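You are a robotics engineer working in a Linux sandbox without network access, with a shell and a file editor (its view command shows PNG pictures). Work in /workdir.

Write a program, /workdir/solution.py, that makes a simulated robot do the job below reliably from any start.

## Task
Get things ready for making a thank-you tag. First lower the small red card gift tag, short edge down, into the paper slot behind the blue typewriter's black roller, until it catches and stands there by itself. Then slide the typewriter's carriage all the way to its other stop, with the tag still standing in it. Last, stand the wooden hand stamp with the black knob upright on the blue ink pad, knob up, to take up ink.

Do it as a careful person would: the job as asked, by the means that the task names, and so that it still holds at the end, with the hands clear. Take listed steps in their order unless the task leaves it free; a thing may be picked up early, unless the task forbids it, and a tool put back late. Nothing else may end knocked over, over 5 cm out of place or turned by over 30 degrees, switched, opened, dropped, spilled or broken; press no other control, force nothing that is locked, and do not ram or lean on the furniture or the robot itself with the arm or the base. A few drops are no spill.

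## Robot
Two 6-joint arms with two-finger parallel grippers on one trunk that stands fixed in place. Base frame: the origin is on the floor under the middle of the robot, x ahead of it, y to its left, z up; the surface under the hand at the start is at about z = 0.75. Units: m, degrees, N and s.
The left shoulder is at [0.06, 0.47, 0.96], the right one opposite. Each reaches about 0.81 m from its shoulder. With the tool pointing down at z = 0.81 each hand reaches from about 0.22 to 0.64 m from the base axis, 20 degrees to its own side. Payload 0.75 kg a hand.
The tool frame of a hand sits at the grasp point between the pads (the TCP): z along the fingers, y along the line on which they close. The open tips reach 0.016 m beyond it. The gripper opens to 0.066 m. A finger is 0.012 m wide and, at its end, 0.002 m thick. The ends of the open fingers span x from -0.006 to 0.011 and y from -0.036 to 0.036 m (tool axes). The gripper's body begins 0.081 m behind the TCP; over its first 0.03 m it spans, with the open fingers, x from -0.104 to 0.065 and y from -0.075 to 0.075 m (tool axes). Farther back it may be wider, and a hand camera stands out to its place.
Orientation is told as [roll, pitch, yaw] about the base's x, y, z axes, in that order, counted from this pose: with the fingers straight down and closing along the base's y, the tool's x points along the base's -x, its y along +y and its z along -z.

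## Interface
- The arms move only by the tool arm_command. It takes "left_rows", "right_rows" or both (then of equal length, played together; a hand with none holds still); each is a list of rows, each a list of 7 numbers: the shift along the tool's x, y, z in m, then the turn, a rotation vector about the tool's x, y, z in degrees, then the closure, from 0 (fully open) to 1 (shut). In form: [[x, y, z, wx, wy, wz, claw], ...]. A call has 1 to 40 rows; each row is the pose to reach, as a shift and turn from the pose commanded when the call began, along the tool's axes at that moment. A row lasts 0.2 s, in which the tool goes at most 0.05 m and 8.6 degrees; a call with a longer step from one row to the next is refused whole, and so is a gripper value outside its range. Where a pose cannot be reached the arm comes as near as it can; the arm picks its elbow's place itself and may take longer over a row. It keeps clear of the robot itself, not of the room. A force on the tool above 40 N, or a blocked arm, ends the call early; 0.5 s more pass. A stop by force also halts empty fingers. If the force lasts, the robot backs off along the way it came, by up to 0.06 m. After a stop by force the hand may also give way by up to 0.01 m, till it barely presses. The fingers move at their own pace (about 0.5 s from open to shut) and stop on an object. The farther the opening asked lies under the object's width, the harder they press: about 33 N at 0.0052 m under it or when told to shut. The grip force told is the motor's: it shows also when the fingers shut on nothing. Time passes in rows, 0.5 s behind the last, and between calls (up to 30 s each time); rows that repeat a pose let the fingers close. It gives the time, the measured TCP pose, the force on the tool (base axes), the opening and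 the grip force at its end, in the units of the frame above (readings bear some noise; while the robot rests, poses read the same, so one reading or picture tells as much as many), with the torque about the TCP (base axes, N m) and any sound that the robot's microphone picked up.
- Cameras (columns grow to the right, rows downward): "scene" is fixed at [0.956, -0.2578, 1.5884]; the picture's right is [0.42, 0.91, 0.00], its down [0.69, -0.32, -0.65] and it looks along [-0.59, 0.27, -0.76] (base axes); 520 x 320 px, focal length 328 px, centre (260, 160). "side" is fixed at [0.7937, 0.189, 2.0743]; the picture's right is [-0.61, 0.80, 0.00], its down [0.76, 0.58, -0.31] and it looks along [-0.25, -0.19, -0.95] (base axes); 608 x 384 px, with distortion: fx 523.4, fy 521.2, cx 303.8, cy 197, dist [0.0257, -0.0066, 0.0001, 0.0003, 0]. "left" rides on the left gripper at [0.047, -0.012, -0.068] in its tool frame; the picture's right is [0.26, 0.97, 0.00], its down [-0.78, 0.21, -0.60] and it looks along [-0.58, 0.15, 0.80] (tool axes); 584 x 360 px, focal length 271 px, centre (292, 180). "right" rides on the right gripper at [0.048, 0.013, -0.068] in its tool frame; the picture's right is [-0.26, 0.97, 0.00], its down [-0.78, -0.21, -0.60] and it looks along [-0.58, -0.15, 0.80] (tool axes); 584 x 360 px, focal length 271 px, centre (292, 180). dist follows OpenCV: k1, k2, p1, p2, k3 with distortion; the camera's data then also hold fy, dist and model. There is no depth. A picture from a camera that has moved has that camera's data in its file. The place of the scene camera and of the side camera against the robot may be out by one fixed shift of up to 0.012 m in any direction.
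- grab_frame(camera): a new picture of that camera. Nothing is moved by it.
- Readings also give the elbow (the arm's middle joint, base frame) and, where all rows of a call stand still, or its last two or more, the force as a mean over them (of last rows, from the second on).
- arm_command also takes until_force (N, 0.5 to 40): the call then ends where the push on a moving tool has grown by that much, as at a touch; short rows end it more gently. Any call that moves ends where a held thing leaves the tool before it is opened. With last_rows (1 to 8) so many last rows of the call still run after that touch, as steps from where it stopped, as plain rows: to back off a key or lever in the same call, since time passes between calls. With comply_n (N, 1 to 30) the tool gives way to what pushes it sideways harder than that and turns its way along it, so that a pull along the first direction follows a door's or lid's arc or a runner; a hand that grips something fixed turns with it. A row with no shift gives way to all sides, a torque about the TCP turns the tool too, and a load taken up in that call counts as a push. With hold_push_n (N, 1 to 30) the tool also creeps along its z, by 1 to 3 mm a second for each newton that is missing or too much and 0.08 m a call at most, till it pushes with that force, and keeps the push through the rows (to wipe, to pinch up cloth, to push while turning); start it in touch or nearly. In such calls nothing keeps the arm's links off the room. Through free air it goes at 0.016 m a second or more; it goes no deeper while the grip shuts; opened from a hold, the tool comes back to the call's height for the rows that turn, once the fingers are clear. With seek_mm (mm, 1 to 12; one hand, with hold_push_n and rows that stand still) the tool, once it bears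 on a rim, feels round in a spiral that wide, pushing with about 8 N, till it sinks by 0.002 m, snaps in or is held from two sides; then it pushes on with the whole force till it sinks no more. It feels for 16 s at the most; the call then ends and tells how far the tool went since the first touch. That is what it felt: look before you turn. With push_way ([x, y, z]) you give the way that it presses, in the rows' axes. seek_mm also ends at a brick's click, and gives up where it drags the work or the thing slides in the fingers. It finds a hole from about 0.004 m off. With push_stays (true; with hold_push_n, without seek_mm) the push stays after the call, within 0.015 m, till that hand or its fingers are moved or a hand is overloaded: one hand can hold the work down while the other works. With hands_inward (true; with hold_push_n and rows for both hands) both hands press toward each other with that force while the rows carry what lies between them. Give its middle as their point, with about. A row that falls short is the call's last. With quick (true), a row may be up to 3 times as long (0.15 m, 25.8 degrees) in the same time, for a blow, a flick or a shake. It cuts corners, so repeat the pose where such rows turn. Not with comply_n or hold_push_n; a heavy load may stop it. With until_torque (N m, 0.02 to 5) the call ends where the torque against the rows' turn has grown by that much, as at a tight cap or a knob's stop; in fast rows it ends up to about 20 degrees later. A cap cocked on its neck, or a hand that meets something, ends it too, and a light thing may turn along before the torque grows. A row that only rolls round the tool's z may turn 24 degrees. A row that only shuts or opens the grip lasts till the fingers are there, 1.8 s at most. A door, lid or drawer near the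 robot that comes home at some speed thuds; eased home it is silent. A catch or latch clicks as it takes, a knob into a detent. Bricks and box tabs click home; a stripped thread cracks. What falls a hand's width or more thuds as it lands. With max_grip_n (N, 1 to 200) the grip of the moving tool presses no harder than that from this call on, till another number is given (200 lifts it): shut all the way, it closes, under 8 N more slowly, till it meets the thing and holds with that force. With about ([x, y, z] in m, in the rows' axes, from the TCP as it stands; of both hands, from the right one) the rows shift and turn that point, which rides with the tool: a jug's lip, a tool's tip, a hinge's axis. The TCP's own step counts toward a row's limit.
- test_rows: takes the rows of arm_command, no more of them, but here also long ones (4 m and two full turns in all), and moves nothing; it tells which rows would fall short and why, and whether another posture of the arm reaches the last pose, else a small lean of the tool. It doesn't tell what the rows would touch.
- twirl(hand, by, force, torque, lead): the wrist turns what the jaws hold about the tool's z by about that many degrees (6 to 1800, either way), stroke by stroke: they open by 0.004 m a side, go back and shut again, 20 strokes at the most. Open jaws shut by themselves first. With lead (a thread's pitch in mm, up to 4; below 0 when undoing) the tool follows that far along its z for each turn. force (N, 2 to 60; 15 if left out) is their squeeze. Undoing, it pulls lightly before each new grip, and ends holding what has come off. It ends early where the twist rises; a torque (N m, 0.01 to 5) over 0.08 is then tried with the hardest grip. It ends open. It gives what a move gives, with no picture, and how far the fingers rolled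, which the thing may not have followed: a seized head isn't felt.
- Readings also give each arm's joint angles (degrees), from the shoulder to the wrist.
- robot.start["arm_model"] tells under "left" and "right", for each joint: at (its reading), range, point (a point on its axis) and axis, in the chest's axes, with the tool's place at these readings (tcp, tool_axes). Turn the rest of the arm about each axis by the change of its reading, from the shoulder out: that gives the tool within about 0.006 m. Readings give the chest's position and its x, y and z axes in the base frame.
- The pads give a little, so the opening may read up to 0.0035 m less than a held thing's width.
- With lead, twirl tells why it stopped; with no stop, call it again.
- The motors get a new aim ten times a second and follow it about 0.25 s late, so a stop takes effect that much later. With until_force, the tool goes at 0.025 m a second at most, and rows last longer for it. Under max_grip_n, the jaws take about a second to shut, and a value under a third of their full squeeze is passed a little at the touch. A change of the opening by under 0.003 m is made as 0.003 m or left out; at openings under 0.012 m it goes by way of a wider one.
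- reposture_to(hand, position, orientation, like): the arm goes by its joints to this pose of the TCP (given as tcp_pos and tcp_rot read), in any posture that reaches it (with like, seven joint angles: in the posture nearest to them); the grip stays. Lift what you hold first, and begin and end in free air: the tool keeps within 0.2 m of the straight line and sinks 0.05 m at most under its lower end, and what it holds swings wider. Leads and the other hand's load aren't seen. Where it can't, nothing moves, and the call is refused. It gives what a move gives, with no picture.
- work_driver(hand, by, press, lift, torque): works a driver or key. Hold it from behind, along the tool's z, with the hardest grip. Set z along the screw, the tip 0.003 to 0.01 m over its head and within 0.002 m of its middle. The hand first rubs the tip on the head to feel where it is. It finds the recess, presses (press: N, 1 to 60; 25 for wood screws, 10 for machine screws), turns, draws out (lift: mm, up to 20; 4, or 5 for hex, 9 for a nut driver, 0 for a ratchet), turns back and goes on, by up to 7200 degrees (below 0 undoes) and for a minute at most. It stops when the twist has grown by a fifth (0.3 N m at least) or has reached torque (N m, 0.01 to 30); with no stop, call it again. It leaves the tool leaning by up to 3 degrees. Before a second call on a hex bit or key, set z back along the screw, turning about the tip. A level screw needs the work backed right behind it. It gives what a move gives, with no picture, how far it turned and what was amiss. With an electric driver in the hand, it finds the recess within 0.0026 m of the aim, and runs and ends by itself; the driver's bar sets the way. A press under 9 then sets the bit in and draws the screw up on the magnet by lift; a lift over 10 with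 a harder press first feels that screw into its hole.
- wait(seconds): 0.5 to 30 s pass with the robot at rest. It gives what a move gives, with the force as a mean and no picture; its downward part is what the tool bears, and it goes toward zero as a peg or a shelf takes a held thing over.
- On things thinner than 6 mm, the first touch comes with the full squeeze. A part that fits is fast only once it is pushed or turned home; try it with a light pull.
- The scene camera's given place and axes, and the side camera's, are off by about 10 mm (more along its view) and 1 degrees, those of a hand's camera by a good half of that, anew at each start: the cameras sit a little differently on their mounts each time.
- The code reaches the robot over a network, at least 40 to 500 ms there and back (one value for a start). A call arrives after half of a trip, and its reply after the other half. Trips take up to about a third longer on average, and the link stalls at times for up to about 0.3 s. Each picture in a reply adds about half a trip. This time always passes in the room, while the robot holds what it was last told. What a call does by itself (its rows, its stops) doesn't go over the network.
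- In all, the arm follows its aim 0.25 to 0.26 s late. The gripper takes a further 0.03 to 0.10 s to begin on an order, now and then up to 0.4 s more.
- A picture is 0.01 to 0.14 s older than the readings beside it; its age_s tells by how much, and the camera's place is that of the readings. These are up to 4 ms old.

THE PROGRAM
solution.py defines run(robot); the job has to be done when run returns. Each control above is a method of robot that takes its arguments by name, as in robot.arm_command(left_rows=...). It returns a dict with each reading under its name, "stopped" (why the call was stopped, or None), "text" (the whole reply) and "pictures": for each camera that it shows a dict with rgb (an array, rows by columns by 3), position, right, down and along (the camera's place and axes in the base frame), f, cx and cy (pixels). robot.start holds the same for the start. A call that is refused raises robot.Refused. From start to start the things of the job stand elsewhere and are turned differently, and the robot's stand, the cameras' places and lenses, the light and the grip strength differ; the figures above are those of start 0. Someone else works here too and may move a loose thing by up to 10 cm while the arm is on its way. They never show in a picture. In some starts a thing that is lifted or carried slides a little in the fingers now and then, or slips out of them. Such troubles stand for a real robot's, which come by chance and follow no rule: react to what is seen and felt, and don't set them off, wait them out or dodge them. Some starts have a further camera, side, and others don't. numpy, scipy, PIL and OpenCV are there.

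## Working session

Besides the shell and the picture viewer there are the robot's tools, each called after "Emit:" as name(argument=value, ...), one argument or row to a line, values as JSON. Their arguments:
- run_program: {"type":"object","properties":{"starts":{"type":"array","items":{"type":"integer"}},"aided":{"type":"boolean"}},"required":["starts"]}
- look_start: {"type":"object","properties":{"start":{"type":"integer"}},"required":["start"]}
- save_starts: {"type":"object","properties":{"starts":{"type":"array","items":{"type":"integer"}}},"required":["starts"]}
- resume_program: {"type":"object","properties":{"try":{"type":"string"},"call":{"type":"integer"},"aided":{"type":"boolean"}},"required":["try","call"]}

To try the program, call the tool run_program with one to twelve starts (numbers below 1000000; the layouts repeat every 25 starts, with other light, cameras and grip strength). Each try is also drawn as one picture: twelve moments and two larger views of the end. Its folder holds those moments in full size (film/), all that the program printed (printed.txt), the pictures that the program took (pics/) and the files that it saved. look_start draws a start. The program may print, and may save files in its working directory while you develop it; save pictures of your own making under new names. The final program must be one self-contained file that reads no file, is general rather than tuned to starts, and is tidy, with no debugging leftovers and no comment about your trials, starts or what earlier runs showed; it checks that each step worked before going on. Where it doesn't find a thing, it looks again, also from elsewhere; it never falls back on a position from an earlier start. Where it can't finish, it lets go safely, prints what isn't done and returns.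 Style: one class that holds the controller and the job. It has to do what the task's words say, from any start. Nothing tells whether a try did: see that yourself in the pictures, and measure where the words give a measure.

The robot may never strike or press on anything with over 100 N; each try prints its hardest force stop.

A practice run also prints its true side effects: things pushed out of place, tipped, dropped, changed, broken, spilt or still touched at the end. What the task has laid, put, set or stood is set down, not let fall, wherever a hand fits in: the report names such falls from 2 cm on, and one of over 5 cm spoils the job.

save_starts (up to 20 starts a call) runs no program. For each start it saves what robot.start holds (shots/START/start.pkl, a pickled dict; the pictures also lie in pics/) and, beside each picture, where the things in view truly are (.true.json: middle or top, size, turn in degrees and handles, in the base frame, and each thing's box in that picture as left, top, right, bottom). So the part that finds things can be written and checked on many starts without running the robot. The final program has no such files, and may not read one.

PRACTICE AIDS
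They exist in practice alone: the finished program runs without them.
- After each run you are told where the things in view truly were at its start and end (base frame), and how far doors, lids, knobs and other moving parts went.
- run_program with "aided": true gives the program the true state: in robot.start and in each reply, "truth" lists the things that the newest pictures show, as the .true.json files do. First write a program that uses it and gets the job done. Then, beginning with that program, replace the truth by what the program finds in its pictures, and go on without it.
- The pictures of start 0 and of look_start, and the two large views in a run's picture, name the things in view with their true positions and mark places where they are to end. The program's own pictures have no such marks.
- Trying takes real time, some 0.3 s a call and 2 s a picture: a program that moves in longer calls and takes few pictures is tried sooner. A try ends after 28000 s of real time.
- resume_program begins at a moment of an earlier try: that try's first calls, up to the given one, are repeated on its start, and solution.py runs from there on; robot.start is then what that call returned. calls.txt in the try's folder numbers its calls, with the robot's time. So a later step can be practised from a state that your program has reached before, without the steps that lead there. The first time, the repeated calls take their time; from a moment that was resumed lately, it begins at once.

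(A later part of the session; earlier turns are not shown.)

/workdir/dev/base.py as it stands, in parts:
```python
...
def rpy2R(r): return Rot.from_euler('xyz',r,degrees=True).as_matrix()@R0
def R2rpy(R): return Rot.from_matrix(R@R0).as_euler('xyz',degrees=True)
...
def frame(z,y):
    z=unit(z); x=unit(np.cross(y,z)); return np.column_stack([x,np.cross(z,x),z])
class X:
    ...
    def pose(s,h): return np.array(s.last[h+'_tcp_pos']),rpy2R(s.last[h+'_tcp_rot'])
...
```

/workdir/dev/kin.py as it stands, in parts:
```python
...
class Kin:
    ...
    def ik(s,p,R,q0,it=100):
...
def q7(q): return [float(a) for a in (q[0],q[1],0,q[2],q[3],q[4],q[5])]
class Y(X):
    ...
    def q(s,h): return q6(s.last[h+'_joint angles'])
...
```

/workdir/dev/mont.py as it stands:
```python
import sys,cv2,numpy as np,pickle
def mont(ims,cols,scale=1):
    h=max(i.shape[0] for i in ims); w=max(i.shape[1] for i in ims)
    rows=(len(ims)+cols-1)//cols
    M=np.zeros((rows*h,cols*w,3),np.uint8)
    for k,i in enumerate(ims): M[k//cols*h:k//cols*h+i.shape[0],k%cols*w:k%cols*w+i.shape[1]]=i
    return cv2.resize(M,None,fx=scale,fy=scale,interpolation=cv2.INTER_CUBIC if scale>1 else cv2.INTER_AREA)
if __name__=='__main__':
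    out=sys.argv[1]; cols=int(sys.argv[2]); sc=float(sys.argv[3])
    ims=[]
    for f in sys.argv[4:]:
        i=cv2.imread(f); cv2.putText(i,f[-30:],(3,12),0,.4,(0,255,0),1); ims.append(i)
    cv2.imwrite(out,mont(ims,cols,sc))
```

View /workdir/view/a.png

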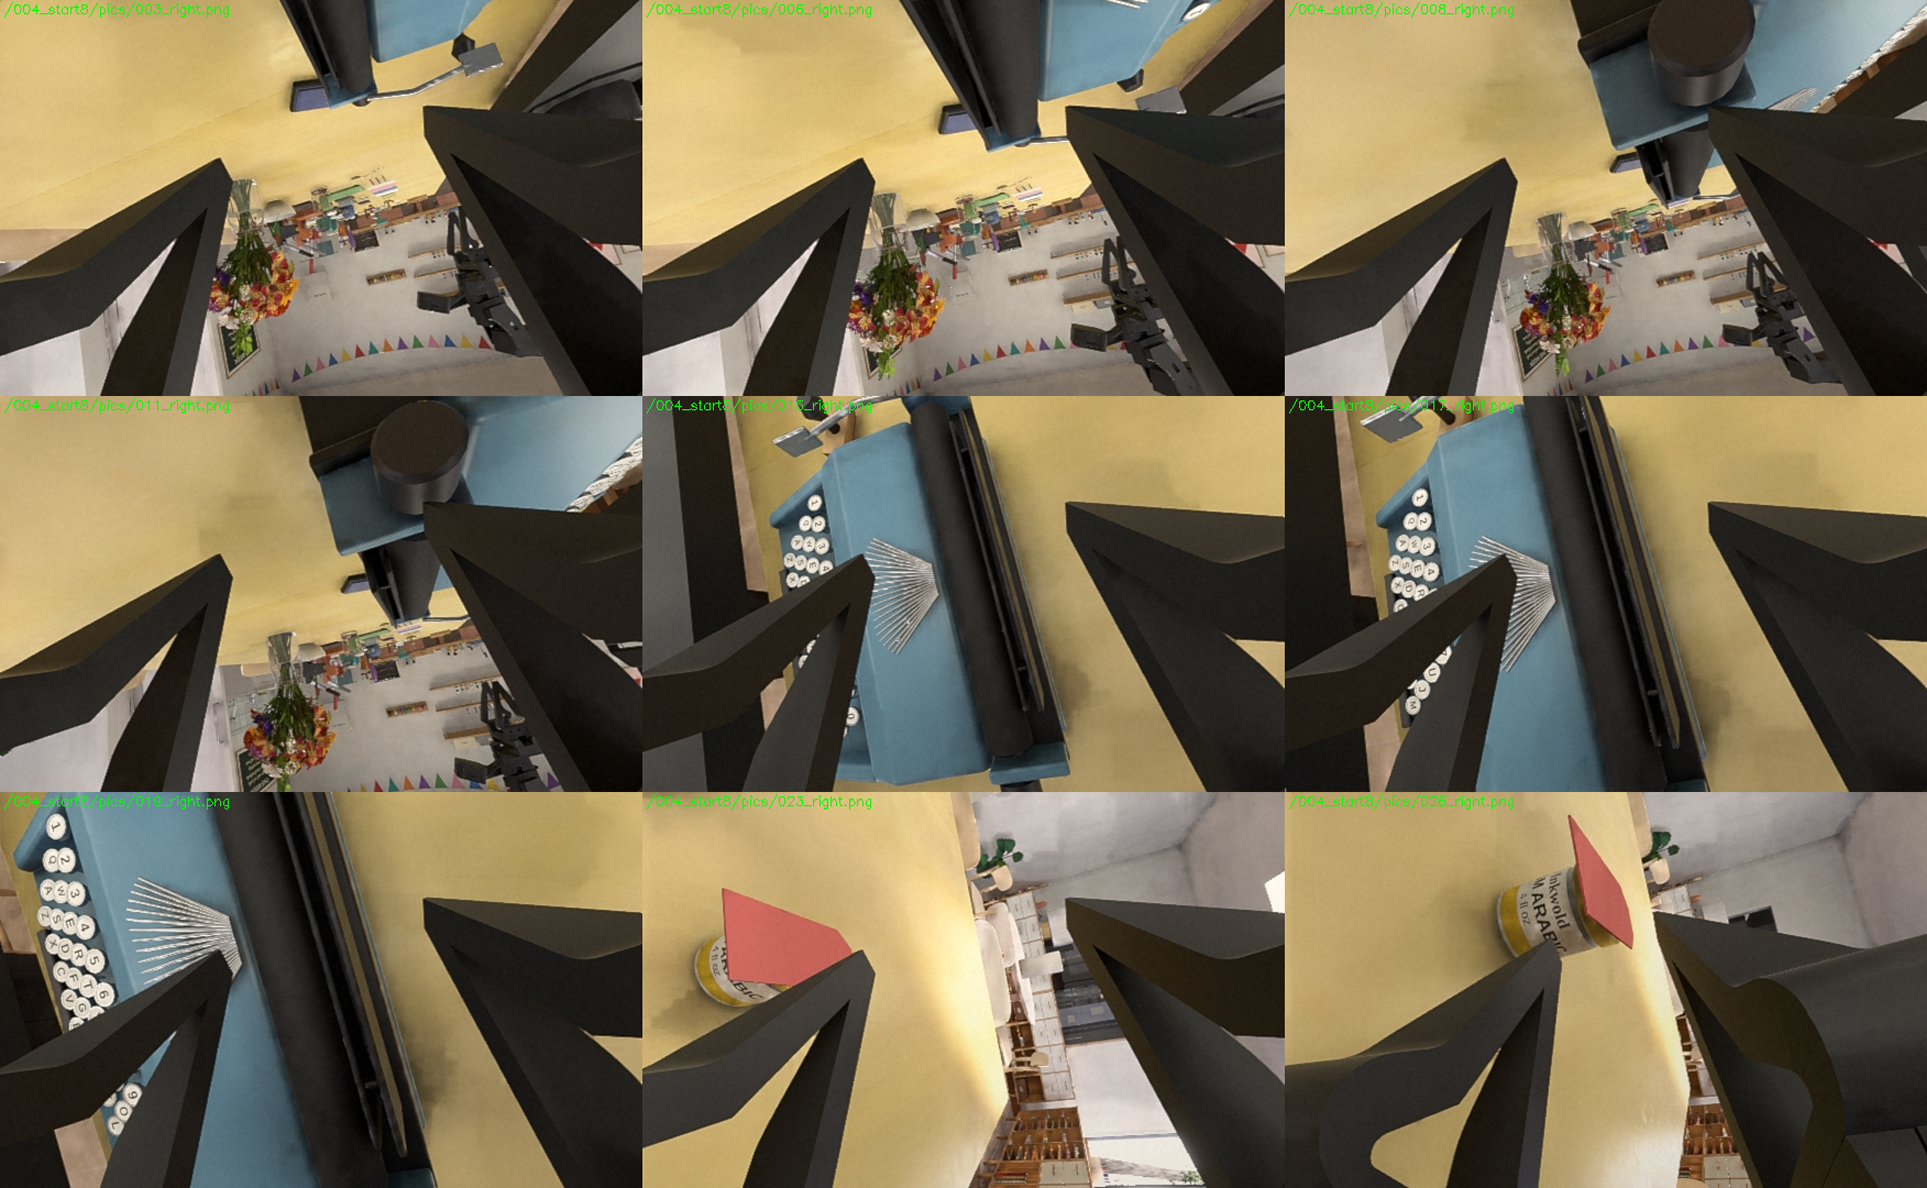

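View /workdir/view/b.png

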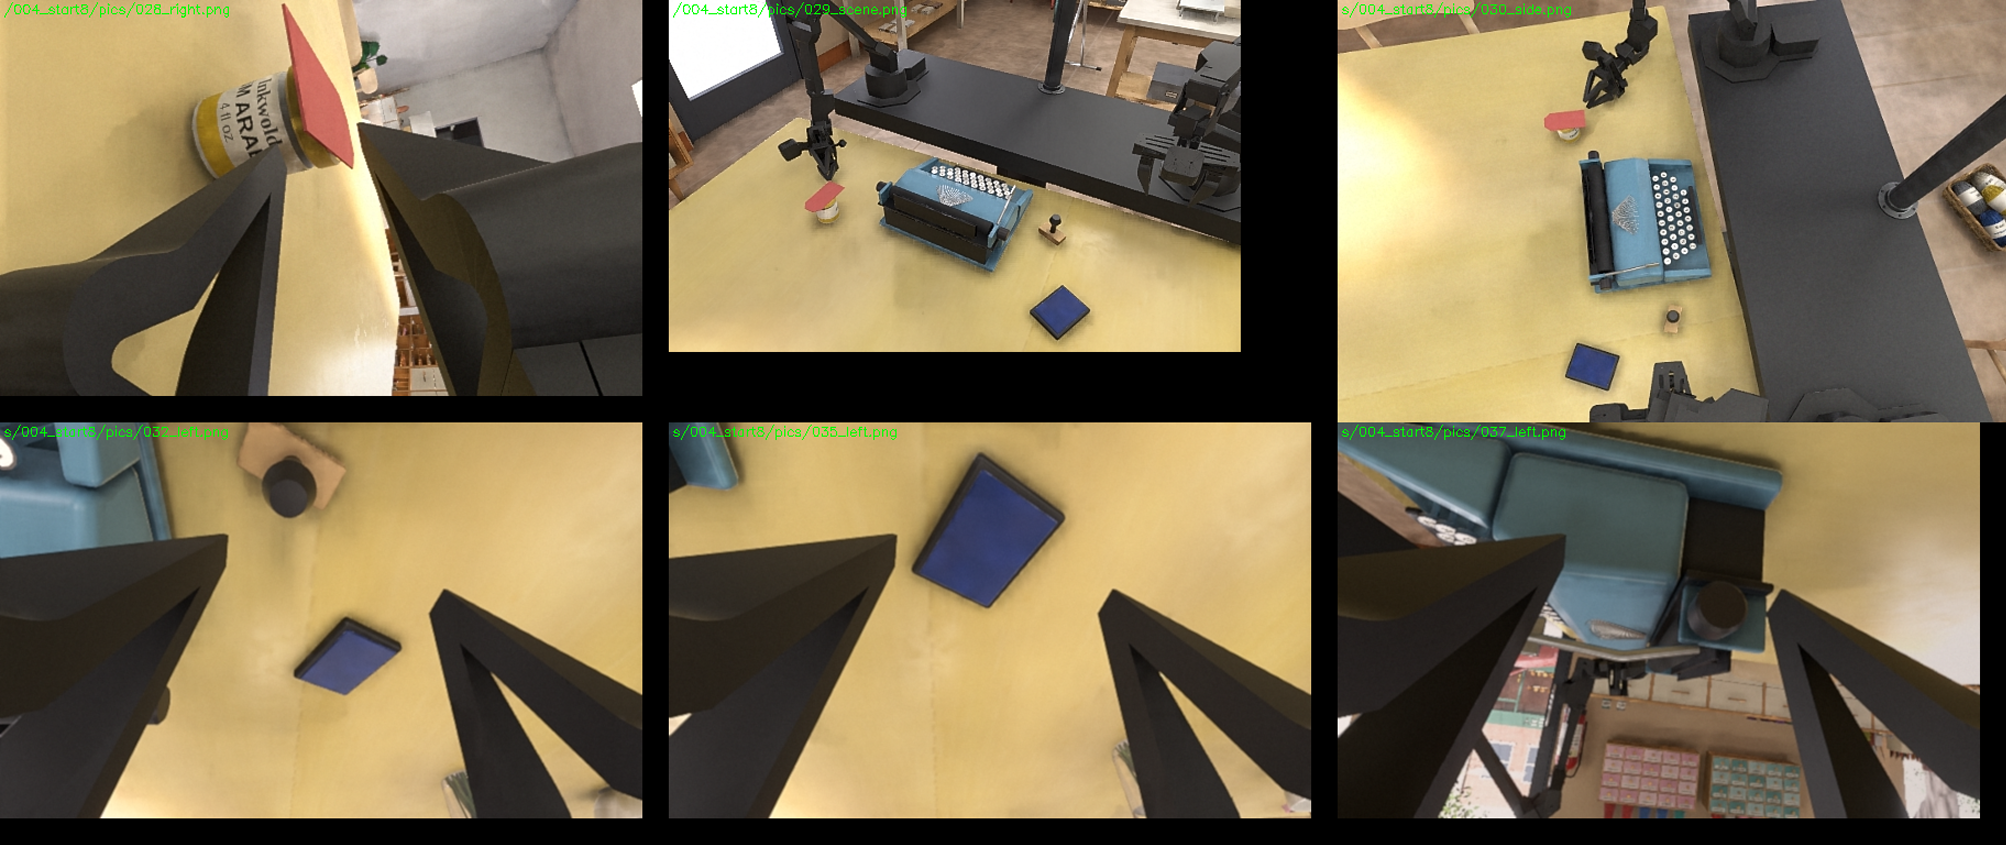

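```bash
cd /workdir; cat > dev/zoom.py <<'E'
import sys,cv2,numpy as np
sys.path.insert(0,'/workdir/dev')
from mont import mont
def crop(f,x0,y0,x1,y1,sc,g=1):
    i=cv2.imread(f)[y0:y1,x0:x1].astype(np.float32)
    i=np.clip(255*(i/255)**g*(1.5 if g!=1 else 1),0,255).astype(np.uint8)
    return cv2.resize(i,None,fx=sc,fy=sc,interpolation=cv2.INTER_CUBIC)
if __name__=='__main__':
    out=sys.argv[1]; cols=int(sys.argv[2]); ims=[]
    for a in sys.argv[3:]:
        f,*r=a.split(','); ims.append(crop(f,*map(int,r[:4]),*map(float,r[4:])))
    cv2.imwrite(out,mont(ims,cols))
E
P=runs/004_start8/pics; python3 dev/zoom.py view/a.png 3 $P/019_right.png,200,60,420,360,2.6,0.6 $P/006_right.png,210,0,400,160,3,0.6 $P/011_right.png,300,100,420,220,4.8,0.6
```

```text
(no output)
```

View /workdir/view/a.png

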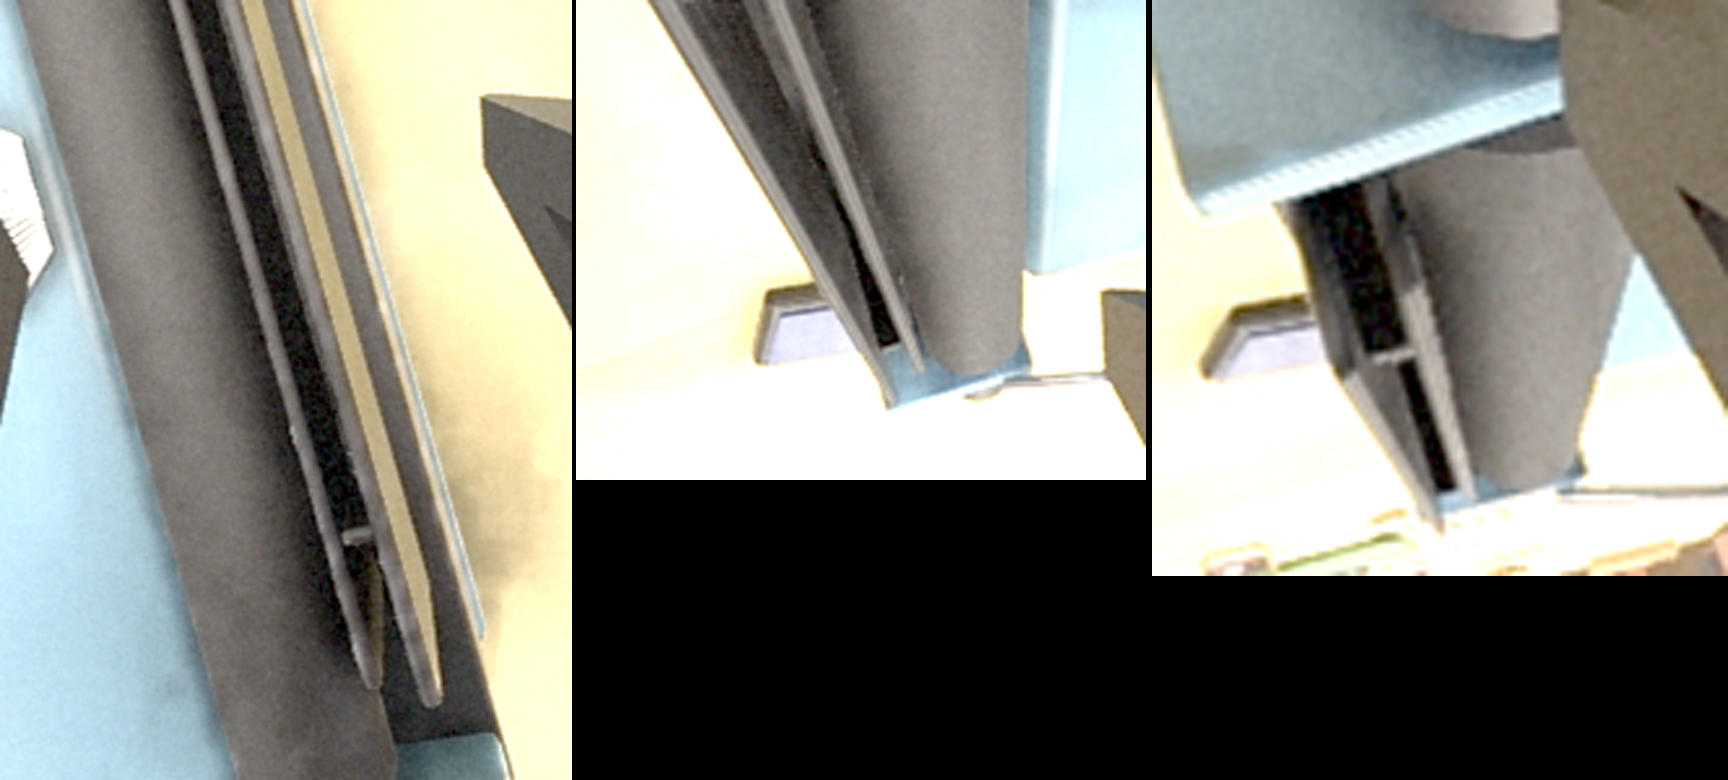

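```bash
cd /workdir; cat >> dev/kin.py <<'E'
class Z(Y):
    """tracks the commanded pose"""
    def __init__(s,robot):
        super().__init__(robot); s.cmd={}; s.data=[]
    def jgo(s,h,p,R,like=None):
        p=np.array(p,float); q,e=s.K[h].ik(p,R,s.q(h) if like is None else like)
        s.last=s.r.reposture_to(hand=h,position=p.tolist(),orientation=R2rpy(R).tolist(),like=q7(q))
        s.cmd[h]=(p,R); s.rep(h,'J')
    def rep(s,h,tag):
        p,R=s.cmd[h]; q=s.q(h); qc,e=s.K[h].ik(p,R,q); pm,Rm=s.pose(h)
        qm,e=s.K[h].ik(pm,Rm,q)
        s.data.append((h,tag,s.last['time'],qc,qm,s.last[h+'_wrist_force'],s.last[h+'_torque']))
        f=lambda v,n=1:' '.join(f'{a:6.{n}f}' for a in v)
        print(tag,'cmd',f(p*1000,0),'| m-c',f((pm-p)*1000),'| dq',f(qm-qc,2),'| F',f(s.last[h+'_wrist_force'],0),s.last['stopped'] or '')
    def cgo(s,h,p=None,R=None,d=None,claw=None,v=0.03,w=7,hold=0,**kw):
        p0,Ra=s.cmd[h]
        p=(p0 if d is None else p0+d) if p is None else np.array(p); R=Ra if R is None else R
        if claw is not None: s.claw[h]=claw
        d=Ra.T@(p-p0); rv=np.degrees(Rot.from_matrix(Ra.T@R).as_rotvec())
        n=int(max(1,np.ceil(np.linalg.norm(d)/v),np.ceil(np.linalg.norm(rv)/w)))
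        n=min(n,40-hold)
        rows=[[*(d*min(k,n)/n),*(rv*min(k,n)/n),s.claw[h]] for k in range(1,n+1+hold)]
        s.last=s.r.arm_command(**{h+'_rows':[[float(a) for a in r] for r in rows]},**kw)
        s.cmd[h]=(p,R); s.rep(h,'C'); return s.last
E
cat > solution.py <<'E'
import sys; sys.path.insert(0,'/workdir/dev')
from kin import *
def run(robot):
    x=Z(robot); h='right'
    def A(a,up): a=np.radians(a); return frame([0,np.sin(a),-np.cos(a)],[up,0,0])
    x.jgo(h,[0.486,-0.10,0.98],A(40,1),[32,34,73,46,56,101])
    x.last=robot.wait(seconds=2); x.rep(h,'W')
    for ax in (2,0):
        for sg in (1,-1):
            for k in range(7):
                d=np.zeros(3); d[ax]=sg*0.005; x.cgo(h,d=d)
    x.last=robot.wait(seconds=2); x.rep(h,'W')
    x.cgo(h,d=[0,-0.1,0]); x.cgo(h,hold=4); x.cgo(h,d=[0,0.1,0]); x.cgo(h,hold=4)
    x.cgo(h,d=[0,0,0.05]); x.cgo(h,hold=4); x.cgo(h,d=[0,0,-0.05]); x.cgo(h,hold=4)
    x.cgo(h,d=[0,0,0.05],v=0.003); x.cgo(h,d=[0,0,-0.05],v=0.003)
E
```

```text
(no output)
```

Emit:
run_program(
  starts=[8],
)

```text
start 8: the program ran to its end; ended at 54 s after 41 calls; force stops 0; side effects: typewriter carriage was not taken as far as it goes; picture: runs/005_start8/film.png
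truly, at the start (base frame, m): gift tag middle [0.53, -0.33, 0.819], turned -90.0 degrees; typewriter paper slot top [0.486, -0.05, 0.833], turned -90.0 degrees; typewriter carriage middle [0.469, -0.048, 0.846], slid to 0.0 (shut 0.0, open 0.09); thanks stamp middle [0.333, 0.181, 0.784], turned -110.0 degrees; blue ink pad middle [0.519, 0.255, 0.757], turned -25.0 degrees; digit 6 key middle [0.328, -0.05, 0.819], slid to -0.0 (shut 0.0, open 0.009); digit 7 key middle [0.328, -0.073, 0.819], slid to -0.0 (shut 0.0, open 0.009); digit 5 key middle [0.328, -0.028, 0.819], slid to -0.0 (shut 0.0, open 0.009); digit 8 key middle [0.328, -0.095, 0.819], slid to -0.0 (shut 0.0, open 0.009); digit 4 key middle [0.328, -0.005, 0.819], slid to -0.0 (shut 0.0, open 0.009); digit 9 key middle [0.328, -0.118, 0.819], slid to -0.0 (shut 0.0, open 0.009); letter y key middle [0.307, -0.061, 0.81], slid to -0.0 (shut 0.0, open 0.009); letter t key middle [0.307, -0.039, 0.81], slid to -0.0 (shut 0.0, open 0.009); letter u key middle [0.307, -0.084, 0.81], slid to -0.0 (shut 0.0, open 0.009); letter r key middle [0.307, -0.016, 0.81], slid to -0.0 (shut 0.0, open 0.009); letter i key middle [0.307, -0.106, 0.81], slid to -0.0 (shut 0.0, open 0.009)
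truly, at the end (base frame, m): gift tag middle [0.53, -0.33, 0.819], turned -90.0 degrees; typewriter paper slot top [0.486, -0.05, 0.833], turned -90.0 degrees; typewriter carriage middle [0.469, -0.048, 0.846], slid to 0.0 (shut 0.0, open 0.09); thanks stamp middle [0.333, 0.181, 0.784], turned -110.0 degrees; blue ink pad middle [0.519, 0.255, 0.757], turned -25.0 degrees; typewriter middle [0.365, -0.05, 0.796], turned -90.0 degrees; digit 8 key middle [0.328, -0.095, 0.819], slid to -0.0 (shut 0.0, open 0.009); digit 9 key middle [0.328, -0.118, 0.819], slid to -0.0 (shut 0.0, open 0.009); digit 7 key middle [0.328, -0.073, 0.819], slid to -0.0 (shut 0.0, open 0.009); digit 0 key middle [0.328, -0.14, 0.819], slid to -0.0 (shut 0.0, open 0.009); digit 6 key middle [0.328, -0.05, 0.819], slid to -0.0 (shut 0.0, open 0.009); digit 5 key middle [0.328, -0.028, 0.819], slid to -0.0 (shut 0.0, open 0.009); digit 4 key middle [0.328, -0.005, 0.819], slid to -0.0 (shut 0.0, open 0.009); letter i key middle [0.307, -0.106, 0.81], slid to -0.0 (shut 0.0, open 0.009); letter u key middle [0.307, -0.084, 0.81], slid to -0.0 (shut 0.0, open 0.009); letter o key middle [0.307, -0.129, 0.81], slid to -0.0 (shut 0.0, open 0.009)
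truly, parts that move: typewriter carriage slides from 0 (shut) to 90 (open) mm: 0 at the start, 0 to 0 on the way, 0 at the end; digit 6 key slides from 0 (shut) to 9 (open) mm: -0 at the start, -0 to -0 on the way, -0 at the end; digit 7 key slides from 0 (shut) to 9 (open) mm: -0 at the start, -0 to -0 on the way, -0 at the end; digit 5 key slides from 0 (shut) to 9 (open) mm: -0 at the start, -0 to -0 on the way, -0 at the end; digit 8 key slides from 0 (shut) to 9 (open) mm: -0 at the start, -0 to -0 on the way, -0 at the end; digit 4 key slides from 0 (shut) to 9 (open) mm: -0 at the start, -0 to -0 on the way, -0 at the end; digit 9 key slides from 0 (shut) to 9 (open) mm: -0 at the start, -0 to -0 on the way, -0 at the end; letter y key slides from 0 (shut) to 9 (open) mm: -0 at the start, -0 to -0 on the way, -0 at the end
   0.6   -9.2 | dq   0.28   0.38   0.82  -0.21  -0.17   0.01 | F    -22    -11     -4 
C cmd    521   -100    980 | m-c   -3.6    1.0   -9.5 | dq   0.31   0.47   0.72  -0.19  -0.07   0.03 | F    -23    -11     -4 
C cmd    516   -100    980 | m-c    0.4    0.4  -12.8 | dq   0.05   1.59  -0.68  -0.33   0.59   0.36 | F     11      6      4 
C cmd    511   -100    980 | m-c    1.4   -1.6  -23.6 | dq  -0.13   2.58  -0.58  -0.51   0.61   0.33 | F     21     10      1 
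C cmd    506   -100    980 | m-c    2.4   -2.1  -28.3 | dq  -0.22   3.22  -0.85  -0.60   0.76   0.35 | F     24     12     -0 
C cmd    501   -100    980 | m-c    2.2   -2.8  -27.7 | dq  -0.29   2.98  -0.48  -0.47   0.57   0.16 | F     24     12      1 
C cmd    496   -100    980 | m-c    1.8   -1.8  -27.0 | dq  -0.18   2.98  -0.56  -0.50   0.57   0.33 | F     23     11      0 
C cmd    491   -100    980 | m-c    2.1   -2.0  -27.6 | dq  -0.21   3.10  -0.66  -0.58   0.66   0.26 | F     23     11      1 
C cmd    486   -100    980 | m-c    2.2   -1.2  -26.9 | dq  -0.14   3.17  -0.86  -0.62   0.73   0.42 | F     23     11      0 
W cmd    486   -100    980 | m-c    1.3   -1.6  -26.7 | dq  -0.11   2.89  -0.43  -0.61   0.49   0.35 | F     19      9     -1 
C cmd    486   -200    980 | m-c    2.6   -0.1  -21.0 | dq   0.07   2.74  -0.68  -0.67   0.11   0.43 | F     19      8     -2 
C cmd    486   -200    980 | m-c    2.5   -1.3  -20.7 | dq  -0.12   2.69  -0.62  -0.55   0.31   0.22 | F     17      7     -2 
C cmd    486   -100    980 | m-c   -4.1   -4.8   -5.3 | dq  -0.25  -0.18   1.00  -0.23   0.74   0.00 | F    -17    -11     -2 
C cmd    486   -100    980 | m-c   -3.5   -3.4   -5.6 | dq  -0.13   0.06   0.66  -0.29   0.72   0.10 | F    -15    -10     -1 
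C cmd    486   -100   1030 | m-c    0.7   -0.9  -16.2 | dq  -0.09   1.46   0.26  -0.17   0.23   0.21 | F    -12     -7     -6 
C cmd    486   -100   1030 | m-c    0.7   -0.8  -14.7 | dq  -0.06   1.39   0.08  -0.27   0.35   0.25 | F    -11     -7     -7 
C cmd    486   -100    980 | m-c   -0.3   -1.2   -1.9 | dq   0.01   0.28  -0.41  -0.68   0.67   0.39 | F      4      2      6 
C cmd    486   -100    980 | m-c   -0.5   -1.1   -3.3 | dq   0.03   0.30  -0.16  -0.61   0.42   0.39 | F      3      2      6 
C cmd    486   -100   1030 | m-c   -0.3   -0.8  -21.4 | dq  -0.00   1.67   0.78  -0.20  -0.02  -0.11 | F     -9     -5     -7 
C cmd    486   -100    980 | m-c   -0.4   -0.9   -3.7 | dq   0.03   0.42  -0.28  -0.58   0.52   0.37 | F      4      2      6
```

```bash
cd /workdir; head -n 18 runs/005_start8/printed.txt
```

```text
J cmd    486   -100    980 | m-c   -1.1    0.1   -3.2 | dq   0.16   0.42  -0.38  -0.61   0.59  -0.15 | F      4      2      6 
W cmd    486   -100    980 | m-c   -0.9   -0.2   -4.4 | dq   0.12   0.44  -0.19  -0.55   0.39  -0.02 | F      1      1      5 
C cmd    486   -100    985 | m-c   -1.5   -0.5   -9.8 | dq   0.08   0.68   0.48  -0.17  -0.07  -0.04 | F    -12     -6     -2 
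C cmd    486   -100    990 | m-c   -1.8   -0.5  -12.7 | dq   0.10   0.92   0.56  -0.21  -0.05  -0.10 | F    -17     -9     -4 
C cmd    486   -100    995 | m-c   -2.1   -0.5  -15.6 | dq   0.11   1.11   0.77  -0.12  -0.13  -0.13 | F    -15     -7     -6 
C cmd    486   -100   1000 | m-c   -2.4   -0.7  -17.9 | dq   0.08   1.26   0.92  -0.05  -0.10  -0.27 | F    -13     -6     -7 
C cmd    486   -100   1005 | m-c   -2.0   -0.4  -18.7 | dq   0.09   1.36   0.91  -0.02  -0.17  -0.32 | F    -12     -6     -6 
C cmd    486   -100   1010 | m-c   -0.9   -0.3  -18.7 | dq   0.04   1.54   0.61  -0.05  -0.04  -0.28 | F    -12     -6     -6 
C cmd    486   -100   1015 | m-c   -0.3   -0.1  -18.3 | dq   0.03   1.60   0.43  -0.10   0.02  -0.28 | F    -13     -7     -7 
C cmd    486   -100   1010 | m-c    0.1    0.0  -12.9 | dq   0.04   1.48  -0.42  -0.39   0.69   0.38 | F      2     -0      2 
C cmd    486   -100   1005 | m-c    1.1    0.1   -9.9 | dq   0.04   1.33  -0.71  -0.56   0.64   0.32 | F     10      5      6 
C cmd    486   -100   1000 | m-c    0.3   -0.3  -11.1 | dq   0.06   1.26  -0.41  -0.59   0.54   0.37 | F     11      5      5 
C cmd    486   -100    995 | m-c    0.1   -0.4   -9.8 | dq   0.06   1.07  -0.30  -0.56   0.44   0.34 | F      9      5      5 
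C cmd    486   -100    990 | m-c    0.3    0.0   -6.6 | dq   0.06   0.92  -0.60  -0.53   0.62   0.34 | F      6      4      6 
C cmd    486   -100    985 | m-c   -0.8   -0.7   -6.3 | dq   0.05   0.64  -0.19  -0.50   0.52   0.25 | F      7      3      6 
C cmd    486   -100    980 | m-c   -0.5   -0.6   -4.7 | dq   0.07   0.46  -0.15  -0.54   0.33   0.21 | F      5      3      6 
C cmd    491   -100    980 | m-c   -3.6   -0.3   -8.5 | dq   0.25   0.28   0.84  -0.33  -0.13  -0.05 | F    -19     -9     -3 
C cmd    496   -100    980 | m-c   -3.7    0.2   -9.1 | dq   0.25   0.40   0.80  -0.16  -0.08  -0.09 | F    -19    -10     -3 
```

```bash
cd /workdir; python3 dev/mont.py view/a.png 5 0.75 $(for s in $(seq 12 36); do echo shots/$s/pics/000_scene.png; done)
cat > dev/t2.py <<'E'
import sys; sys.path.insert(0,'/workdir/dev')
from kin import *
np.set_printoptions(precision=4,suppress=True,linewidth=200)
for s in range(0,40,4):
    st=pickle.load(open(f'shots/{s}/start.pkl','rb'))
    for h in ('right',):
        c=st['pictures'][h]; R=rpy2R(st[h+'_tcp_rot']); p=np.array(st[h+'_tcp_pos'])
        print(s,h,R.T@(c['position']-p),R.T@c['right'],R.T@c['along'],c['f'],c['rgb'].shape,c.get('dist'))
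    for h in('scene','side'):
        c=st['pictures'][h]; print('    ',h,c['position'],c['f'],c['rgb'].shape,c.get('dist'),c.get('model'))
E
python3 dev/t2.py
```

```text
0 right [ 0.0482  0.0127 -0.0668] [-0.257   0.9664  0.0004] [-0.5769 -0.1539  0.8022] 270.6 (360, 584, 3) None
     scene [ 0.956  -0.2578  1.5884] 328.0 (320, 520, 3) None None
     side [0.7937 0.189  2.0743] 523.4 (384, 608, 3) [ 0.0257 -0.0066  0.0001  0.0003  0.    ] radial
4 right [ 0.0475  0.013  -0.0668] [-0.2567  0.9665  0.0013] [-0.5767 -0.1543  0.8022] 270.6 (360, 584, 3) None
     scene [ 0.823  -0.5675  1.4379] 316.2 (320, 520, 3) None None
     side [0.8152 0.152  2.0812] 523.4 (384, 608, 3) [ 0.0257 -0.0066  0.0001  0.0003  0.    ] radial
8 right [ 0.0478  0.0127 -0.067 ] [-0.2549  0.967  -0.0013] [-0.5771 -0.151   0.8026] 270.6 (360, 584, 3) None
     scene [0.9855 0.2471 1.4743] 360.9 (320, 520, 3) None None
     side [0.3517 0.3011 1.7645] 401.9 (384, 608, 3) [ 0.0257 -0.0066  0.0001  0.0003  0.    ] radial
12 right [ 0.0472  0.0129 -0.0669] [-0.255   0.9669 -0.0015] [-0.5774 -0.1509  0.8024] 270.6 (360, 584, 3) None
     scene [0.7016 0.6489 1.507 ] 328.7 (320, 520, 3) None None
     side [0.8674 0.0832 2.1028] 523.4 (384, 608, 3) [ 0.0257 -0.0066  0.0001  0.0003  0.    ] radial
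16 right [ 0.0472  0.0125 -0.0672] [-0.257   0.9664  0.0004] [-0.577  -0.1538  0.8022] 270.6 (360, 584, 3) None
     scene [0.9043 0.0945 1.7525] 381.1 (320, 520, 3) None None
     side [ 0.4053 -0.5253  1.8719] 498.4 (384, 608, 3) [ 0.0257 -0.0066  0.0001  0.0003  0.    ] radial
20 right [ 0.0467  0.0122 -0.0668] [-0.2558  0.9667 -0.0003] [-0.5769 -0.1524  0.8024] 270.6 (360, 584, 3) None
     scene [1.0929 0.6768 1.6565] 439.6 (320, 520, 3) None None
     side [ 0.5221 -0.176   1.8068] 394.4 (384, 608, 3) [ 0.0257 -0.0066  0.0001  0.0003  0.    ] radial
24 right [ 0.0475  0.0132 -0.0669] [-0.255   0.9669  0.    ] [-0.5768 -0.1522  0.8025] 270.6 (360, 584, 3) None
     scene [ 0.8521 -0.4068  1.5944] 310.2 (320, 520, 3) None None
     side [ 0.5354 -0.021   2.15  ] 522.5 (384, 608, 3) [ 0.0257 -0.0066  0.0001  0.0003  0.    ] radial
28 right [ 0.0481  0.0125 -0.067 ] [-0.256   0.9667  0.0006] [-0.5773 -0.1534  0.802 ] 270.6 (360, 584, 3) None
     scene [0.7518 0.4068 1.6056] 345.1 (320, 520, 3) None None
     side [ 0.2264 -0.0751  1.8091] 492.2 (384, 608, 3) [ 0.0257 -0.0066  0.0001  0.0003  0.    ] radial
32 right [ 0.0474  0.0122 -0.067 ] [-0.2567  0.9665 -0.0001] [-0.5766 -0.1531  0.8024] 270.6 (360, 584, 3) None
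     scene [ 0.8792 -0.4213  1.5705] 310.5 (320, 520, 3) None None
     side [0.4167 0.2414 1.7576] 404.2 (384, 608, 3) [ 0.0257 -0.0066  0.0001  0.0003  0.    ] radial
36 right [ 0.0471  0.0123 -0.0672] [-0.255   0.967   0.0003] [-0.576  -0.1522  0.8032] 270.6 (360, 584, 3) None
     scene [0.7763 0.3393 1.6756] 379.6 (320, 520, 3) None None
     side [ 0.1811 -0.4145  2.1111] 523.4 (384, 608, 3) [ 0.0257 -0.0066  0.0001  0.0003  0.    ] radial
```

View /workdir/view/a.png

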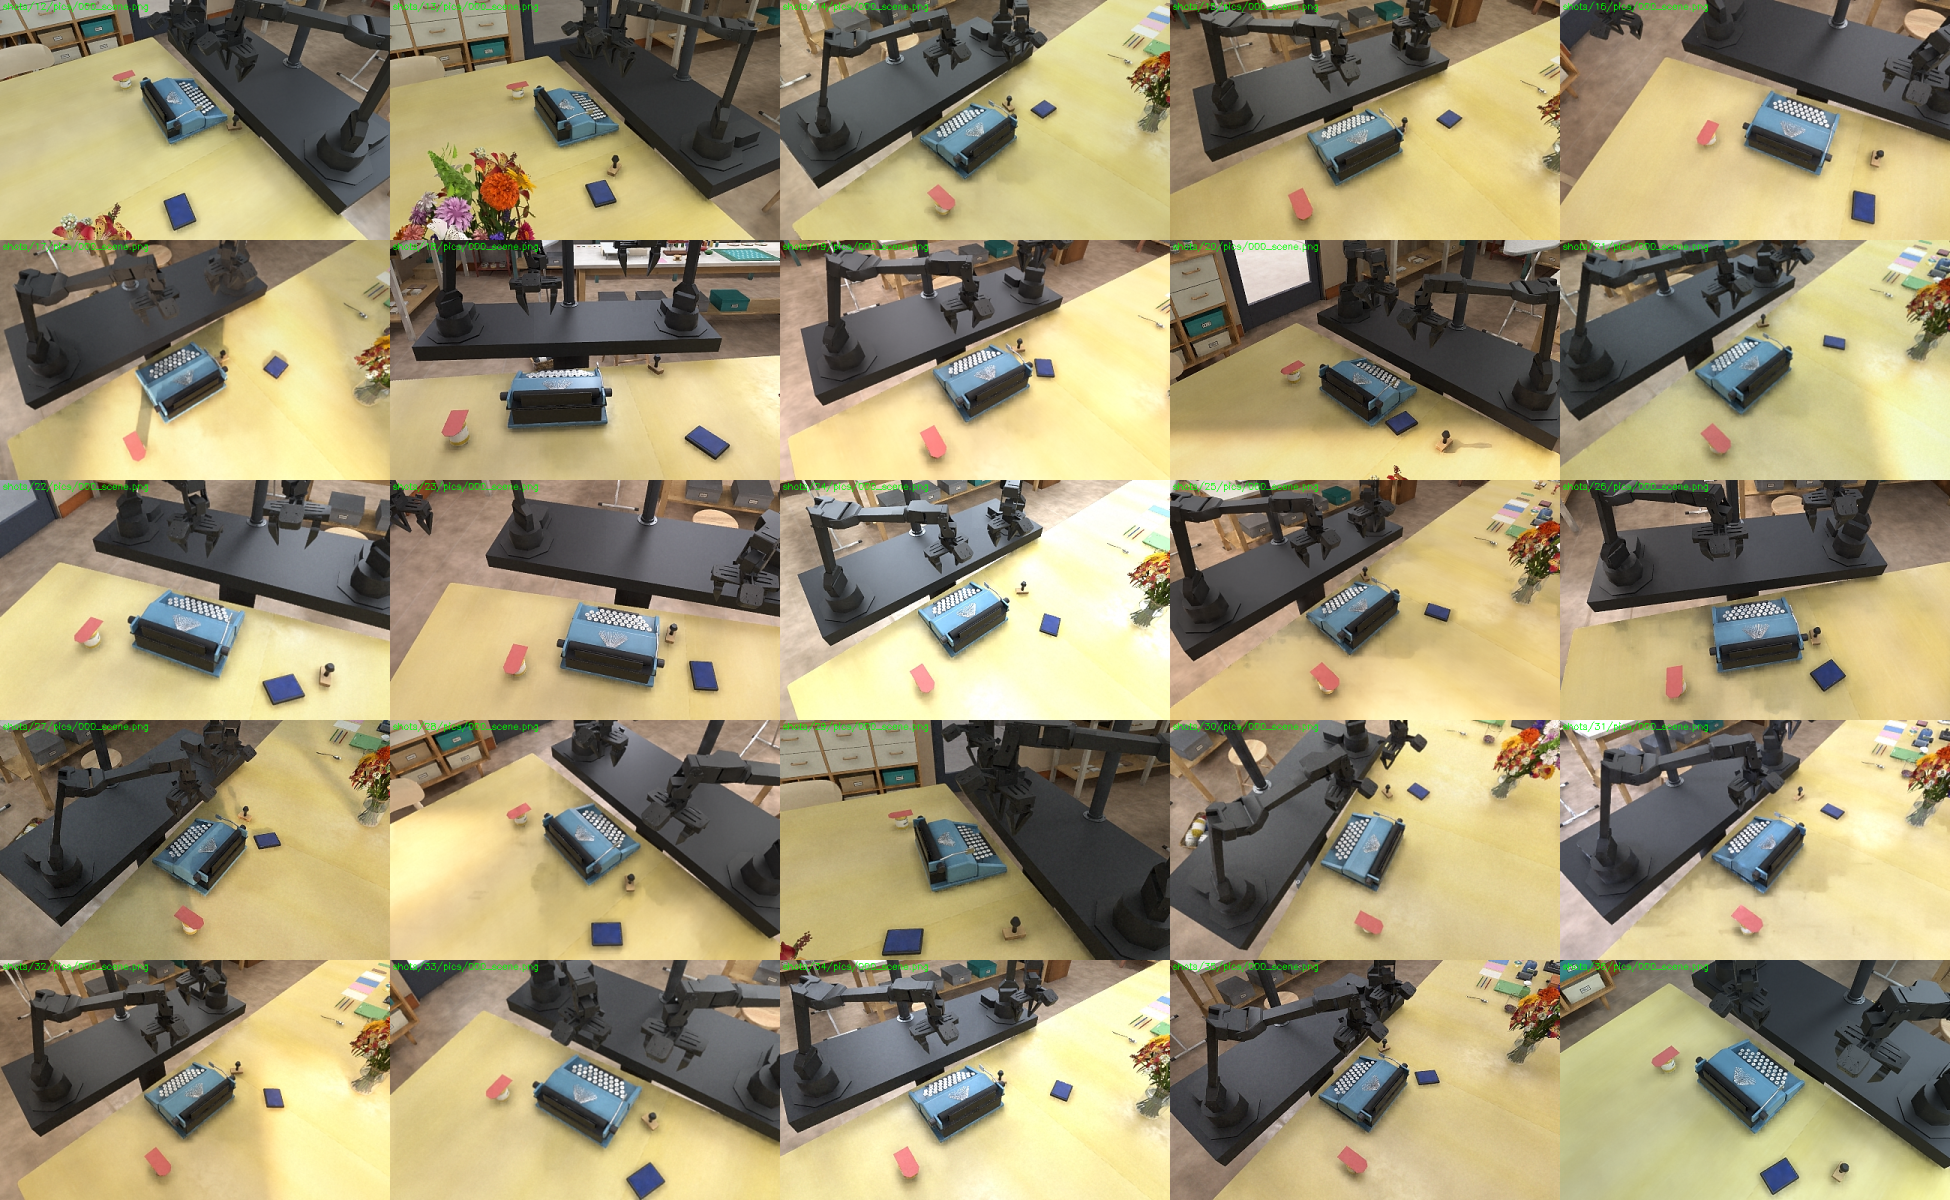

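```bash
cd /workdir; cat >> dev/kin.py <<'E'
class W(Z):
    def __init__(s,robot): super().__init__(robot); s.pics=[]
    def rep(s,h,tag):
        p,R=s.cmd[h]; q=s.q(h); qc,e=s.K[h].ik(p,R,q); pm,Rm=s.pose(h); qm,e=s.K[h].ik(pm,Rm,q)
        s.data.append((h,tag,s.last['time'],qc,qm,s.last[h+'_wrist_force'],s.last[h+'_torque']))
        if s.last['stopped']: print('STOP',s.last['stopped'])
    def pic(s,c,name=''):
        p=s.r.grab_frame(camera=c)['pictures'][c]
        s.pics.append(dict(cam=c,name=name,pic=p,read={k:v for k,v in s.last.items() if k not in('pictures','text')})); return p
    def save(s): pickle.dump(dict(pics=s.pics,data=s.data,start={k:v for k,v in s.r.start.items() if k!='pictures'}),open('data.pkl','wb'))
E
cat > solution.py <<'E'
import sys; sys.path.insert(0,'/workdir/dev')
from kin import *
def run(robot):
    x=W(robot); h='right'
    T={t['name']:t for t in robot.start['truth']}
    S=np.array(T['typewriter paper slot']['top']); G=np.array(T['gift tag']['centre'])
    def A(a,up): a=np.radians(a); return frame([0,np.sin(a),-np.cos(a)],[up,0,0])
    x.jgo('left',[0.36,0.52,0.93],rpy2R([0,15,0]))
    x.jgo(h,[0.42,-0.42,0.93],rpy2R([0,15,0]),[10,10,100,0,70,10])
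    for c in(0,0.35,0.7,1):
        for hh in('left','right'):
            x.cgo(hh,claw=c,hold=3); x.pic(hh,'fingers')
    x.cgo(h,claw=0,hold=3); x.cgo('left',claw=0,hold=3)
    x.cgo(h,G+[-0.05,0,0.10],rpy2R([0,10,0])); x.pic(h,'tag')
    x.cgo(h,S+[-0.14,-0.05,0.16],rpy2R([0,10,0])); x.pic(h,'tw')
    x.jgo(h,S+[-0.03,-0.04,0.16],A(40,1),[32,34,73,46,56,101]); x.pic(h,'tw')
    x.cgo(h,S+[0.0,-0.01,0.14],A(40,1)); x.pic(h,'tw')
    x.cgo(h,claw=1,hold=3); x.pic(h,'twc')
    x.cgo(h,S+[0.0,-0.01,0.10],A(40,1)); x.pic(h,'twc')
    x.cgo(h,S+[0.0,-0.07,0.10],A(30,1),claw=0,hold=3); x.pic(h,'tw')
    x.cgo(h,S+[0.0,-0.14,0.10],A(45,1)); x.pic(h,'tw')
    x.cgo(h,S+[-0.06,-0.05,0.12],A(55,1)); x.pic(h,'tw')
    x.cgo(h,S+[0.04,-0.06,0.12],A(55,1)); x.pic(h,'tw')
    x.cgo(h,S+[-0.05,-0.25,0.15],A(45,1))
    x.jgo('left',S+[-0.10,0.20,0.14],frame([0,-0.3,-1],[1,0,0])); x.pic('left','tw')
    x.cgo('left',S+[-0.06,0.17,0.10],frame([0,-0.5,-1],[1,0,0])); x.pic('left','tw')
    x.cgo('left',S+[-0.04,0.28,0.08],frame([0,-0.5,-1],[1,0,0])); x.pic('left','tw')
    x.save()
E
```

```text
(no output)
```

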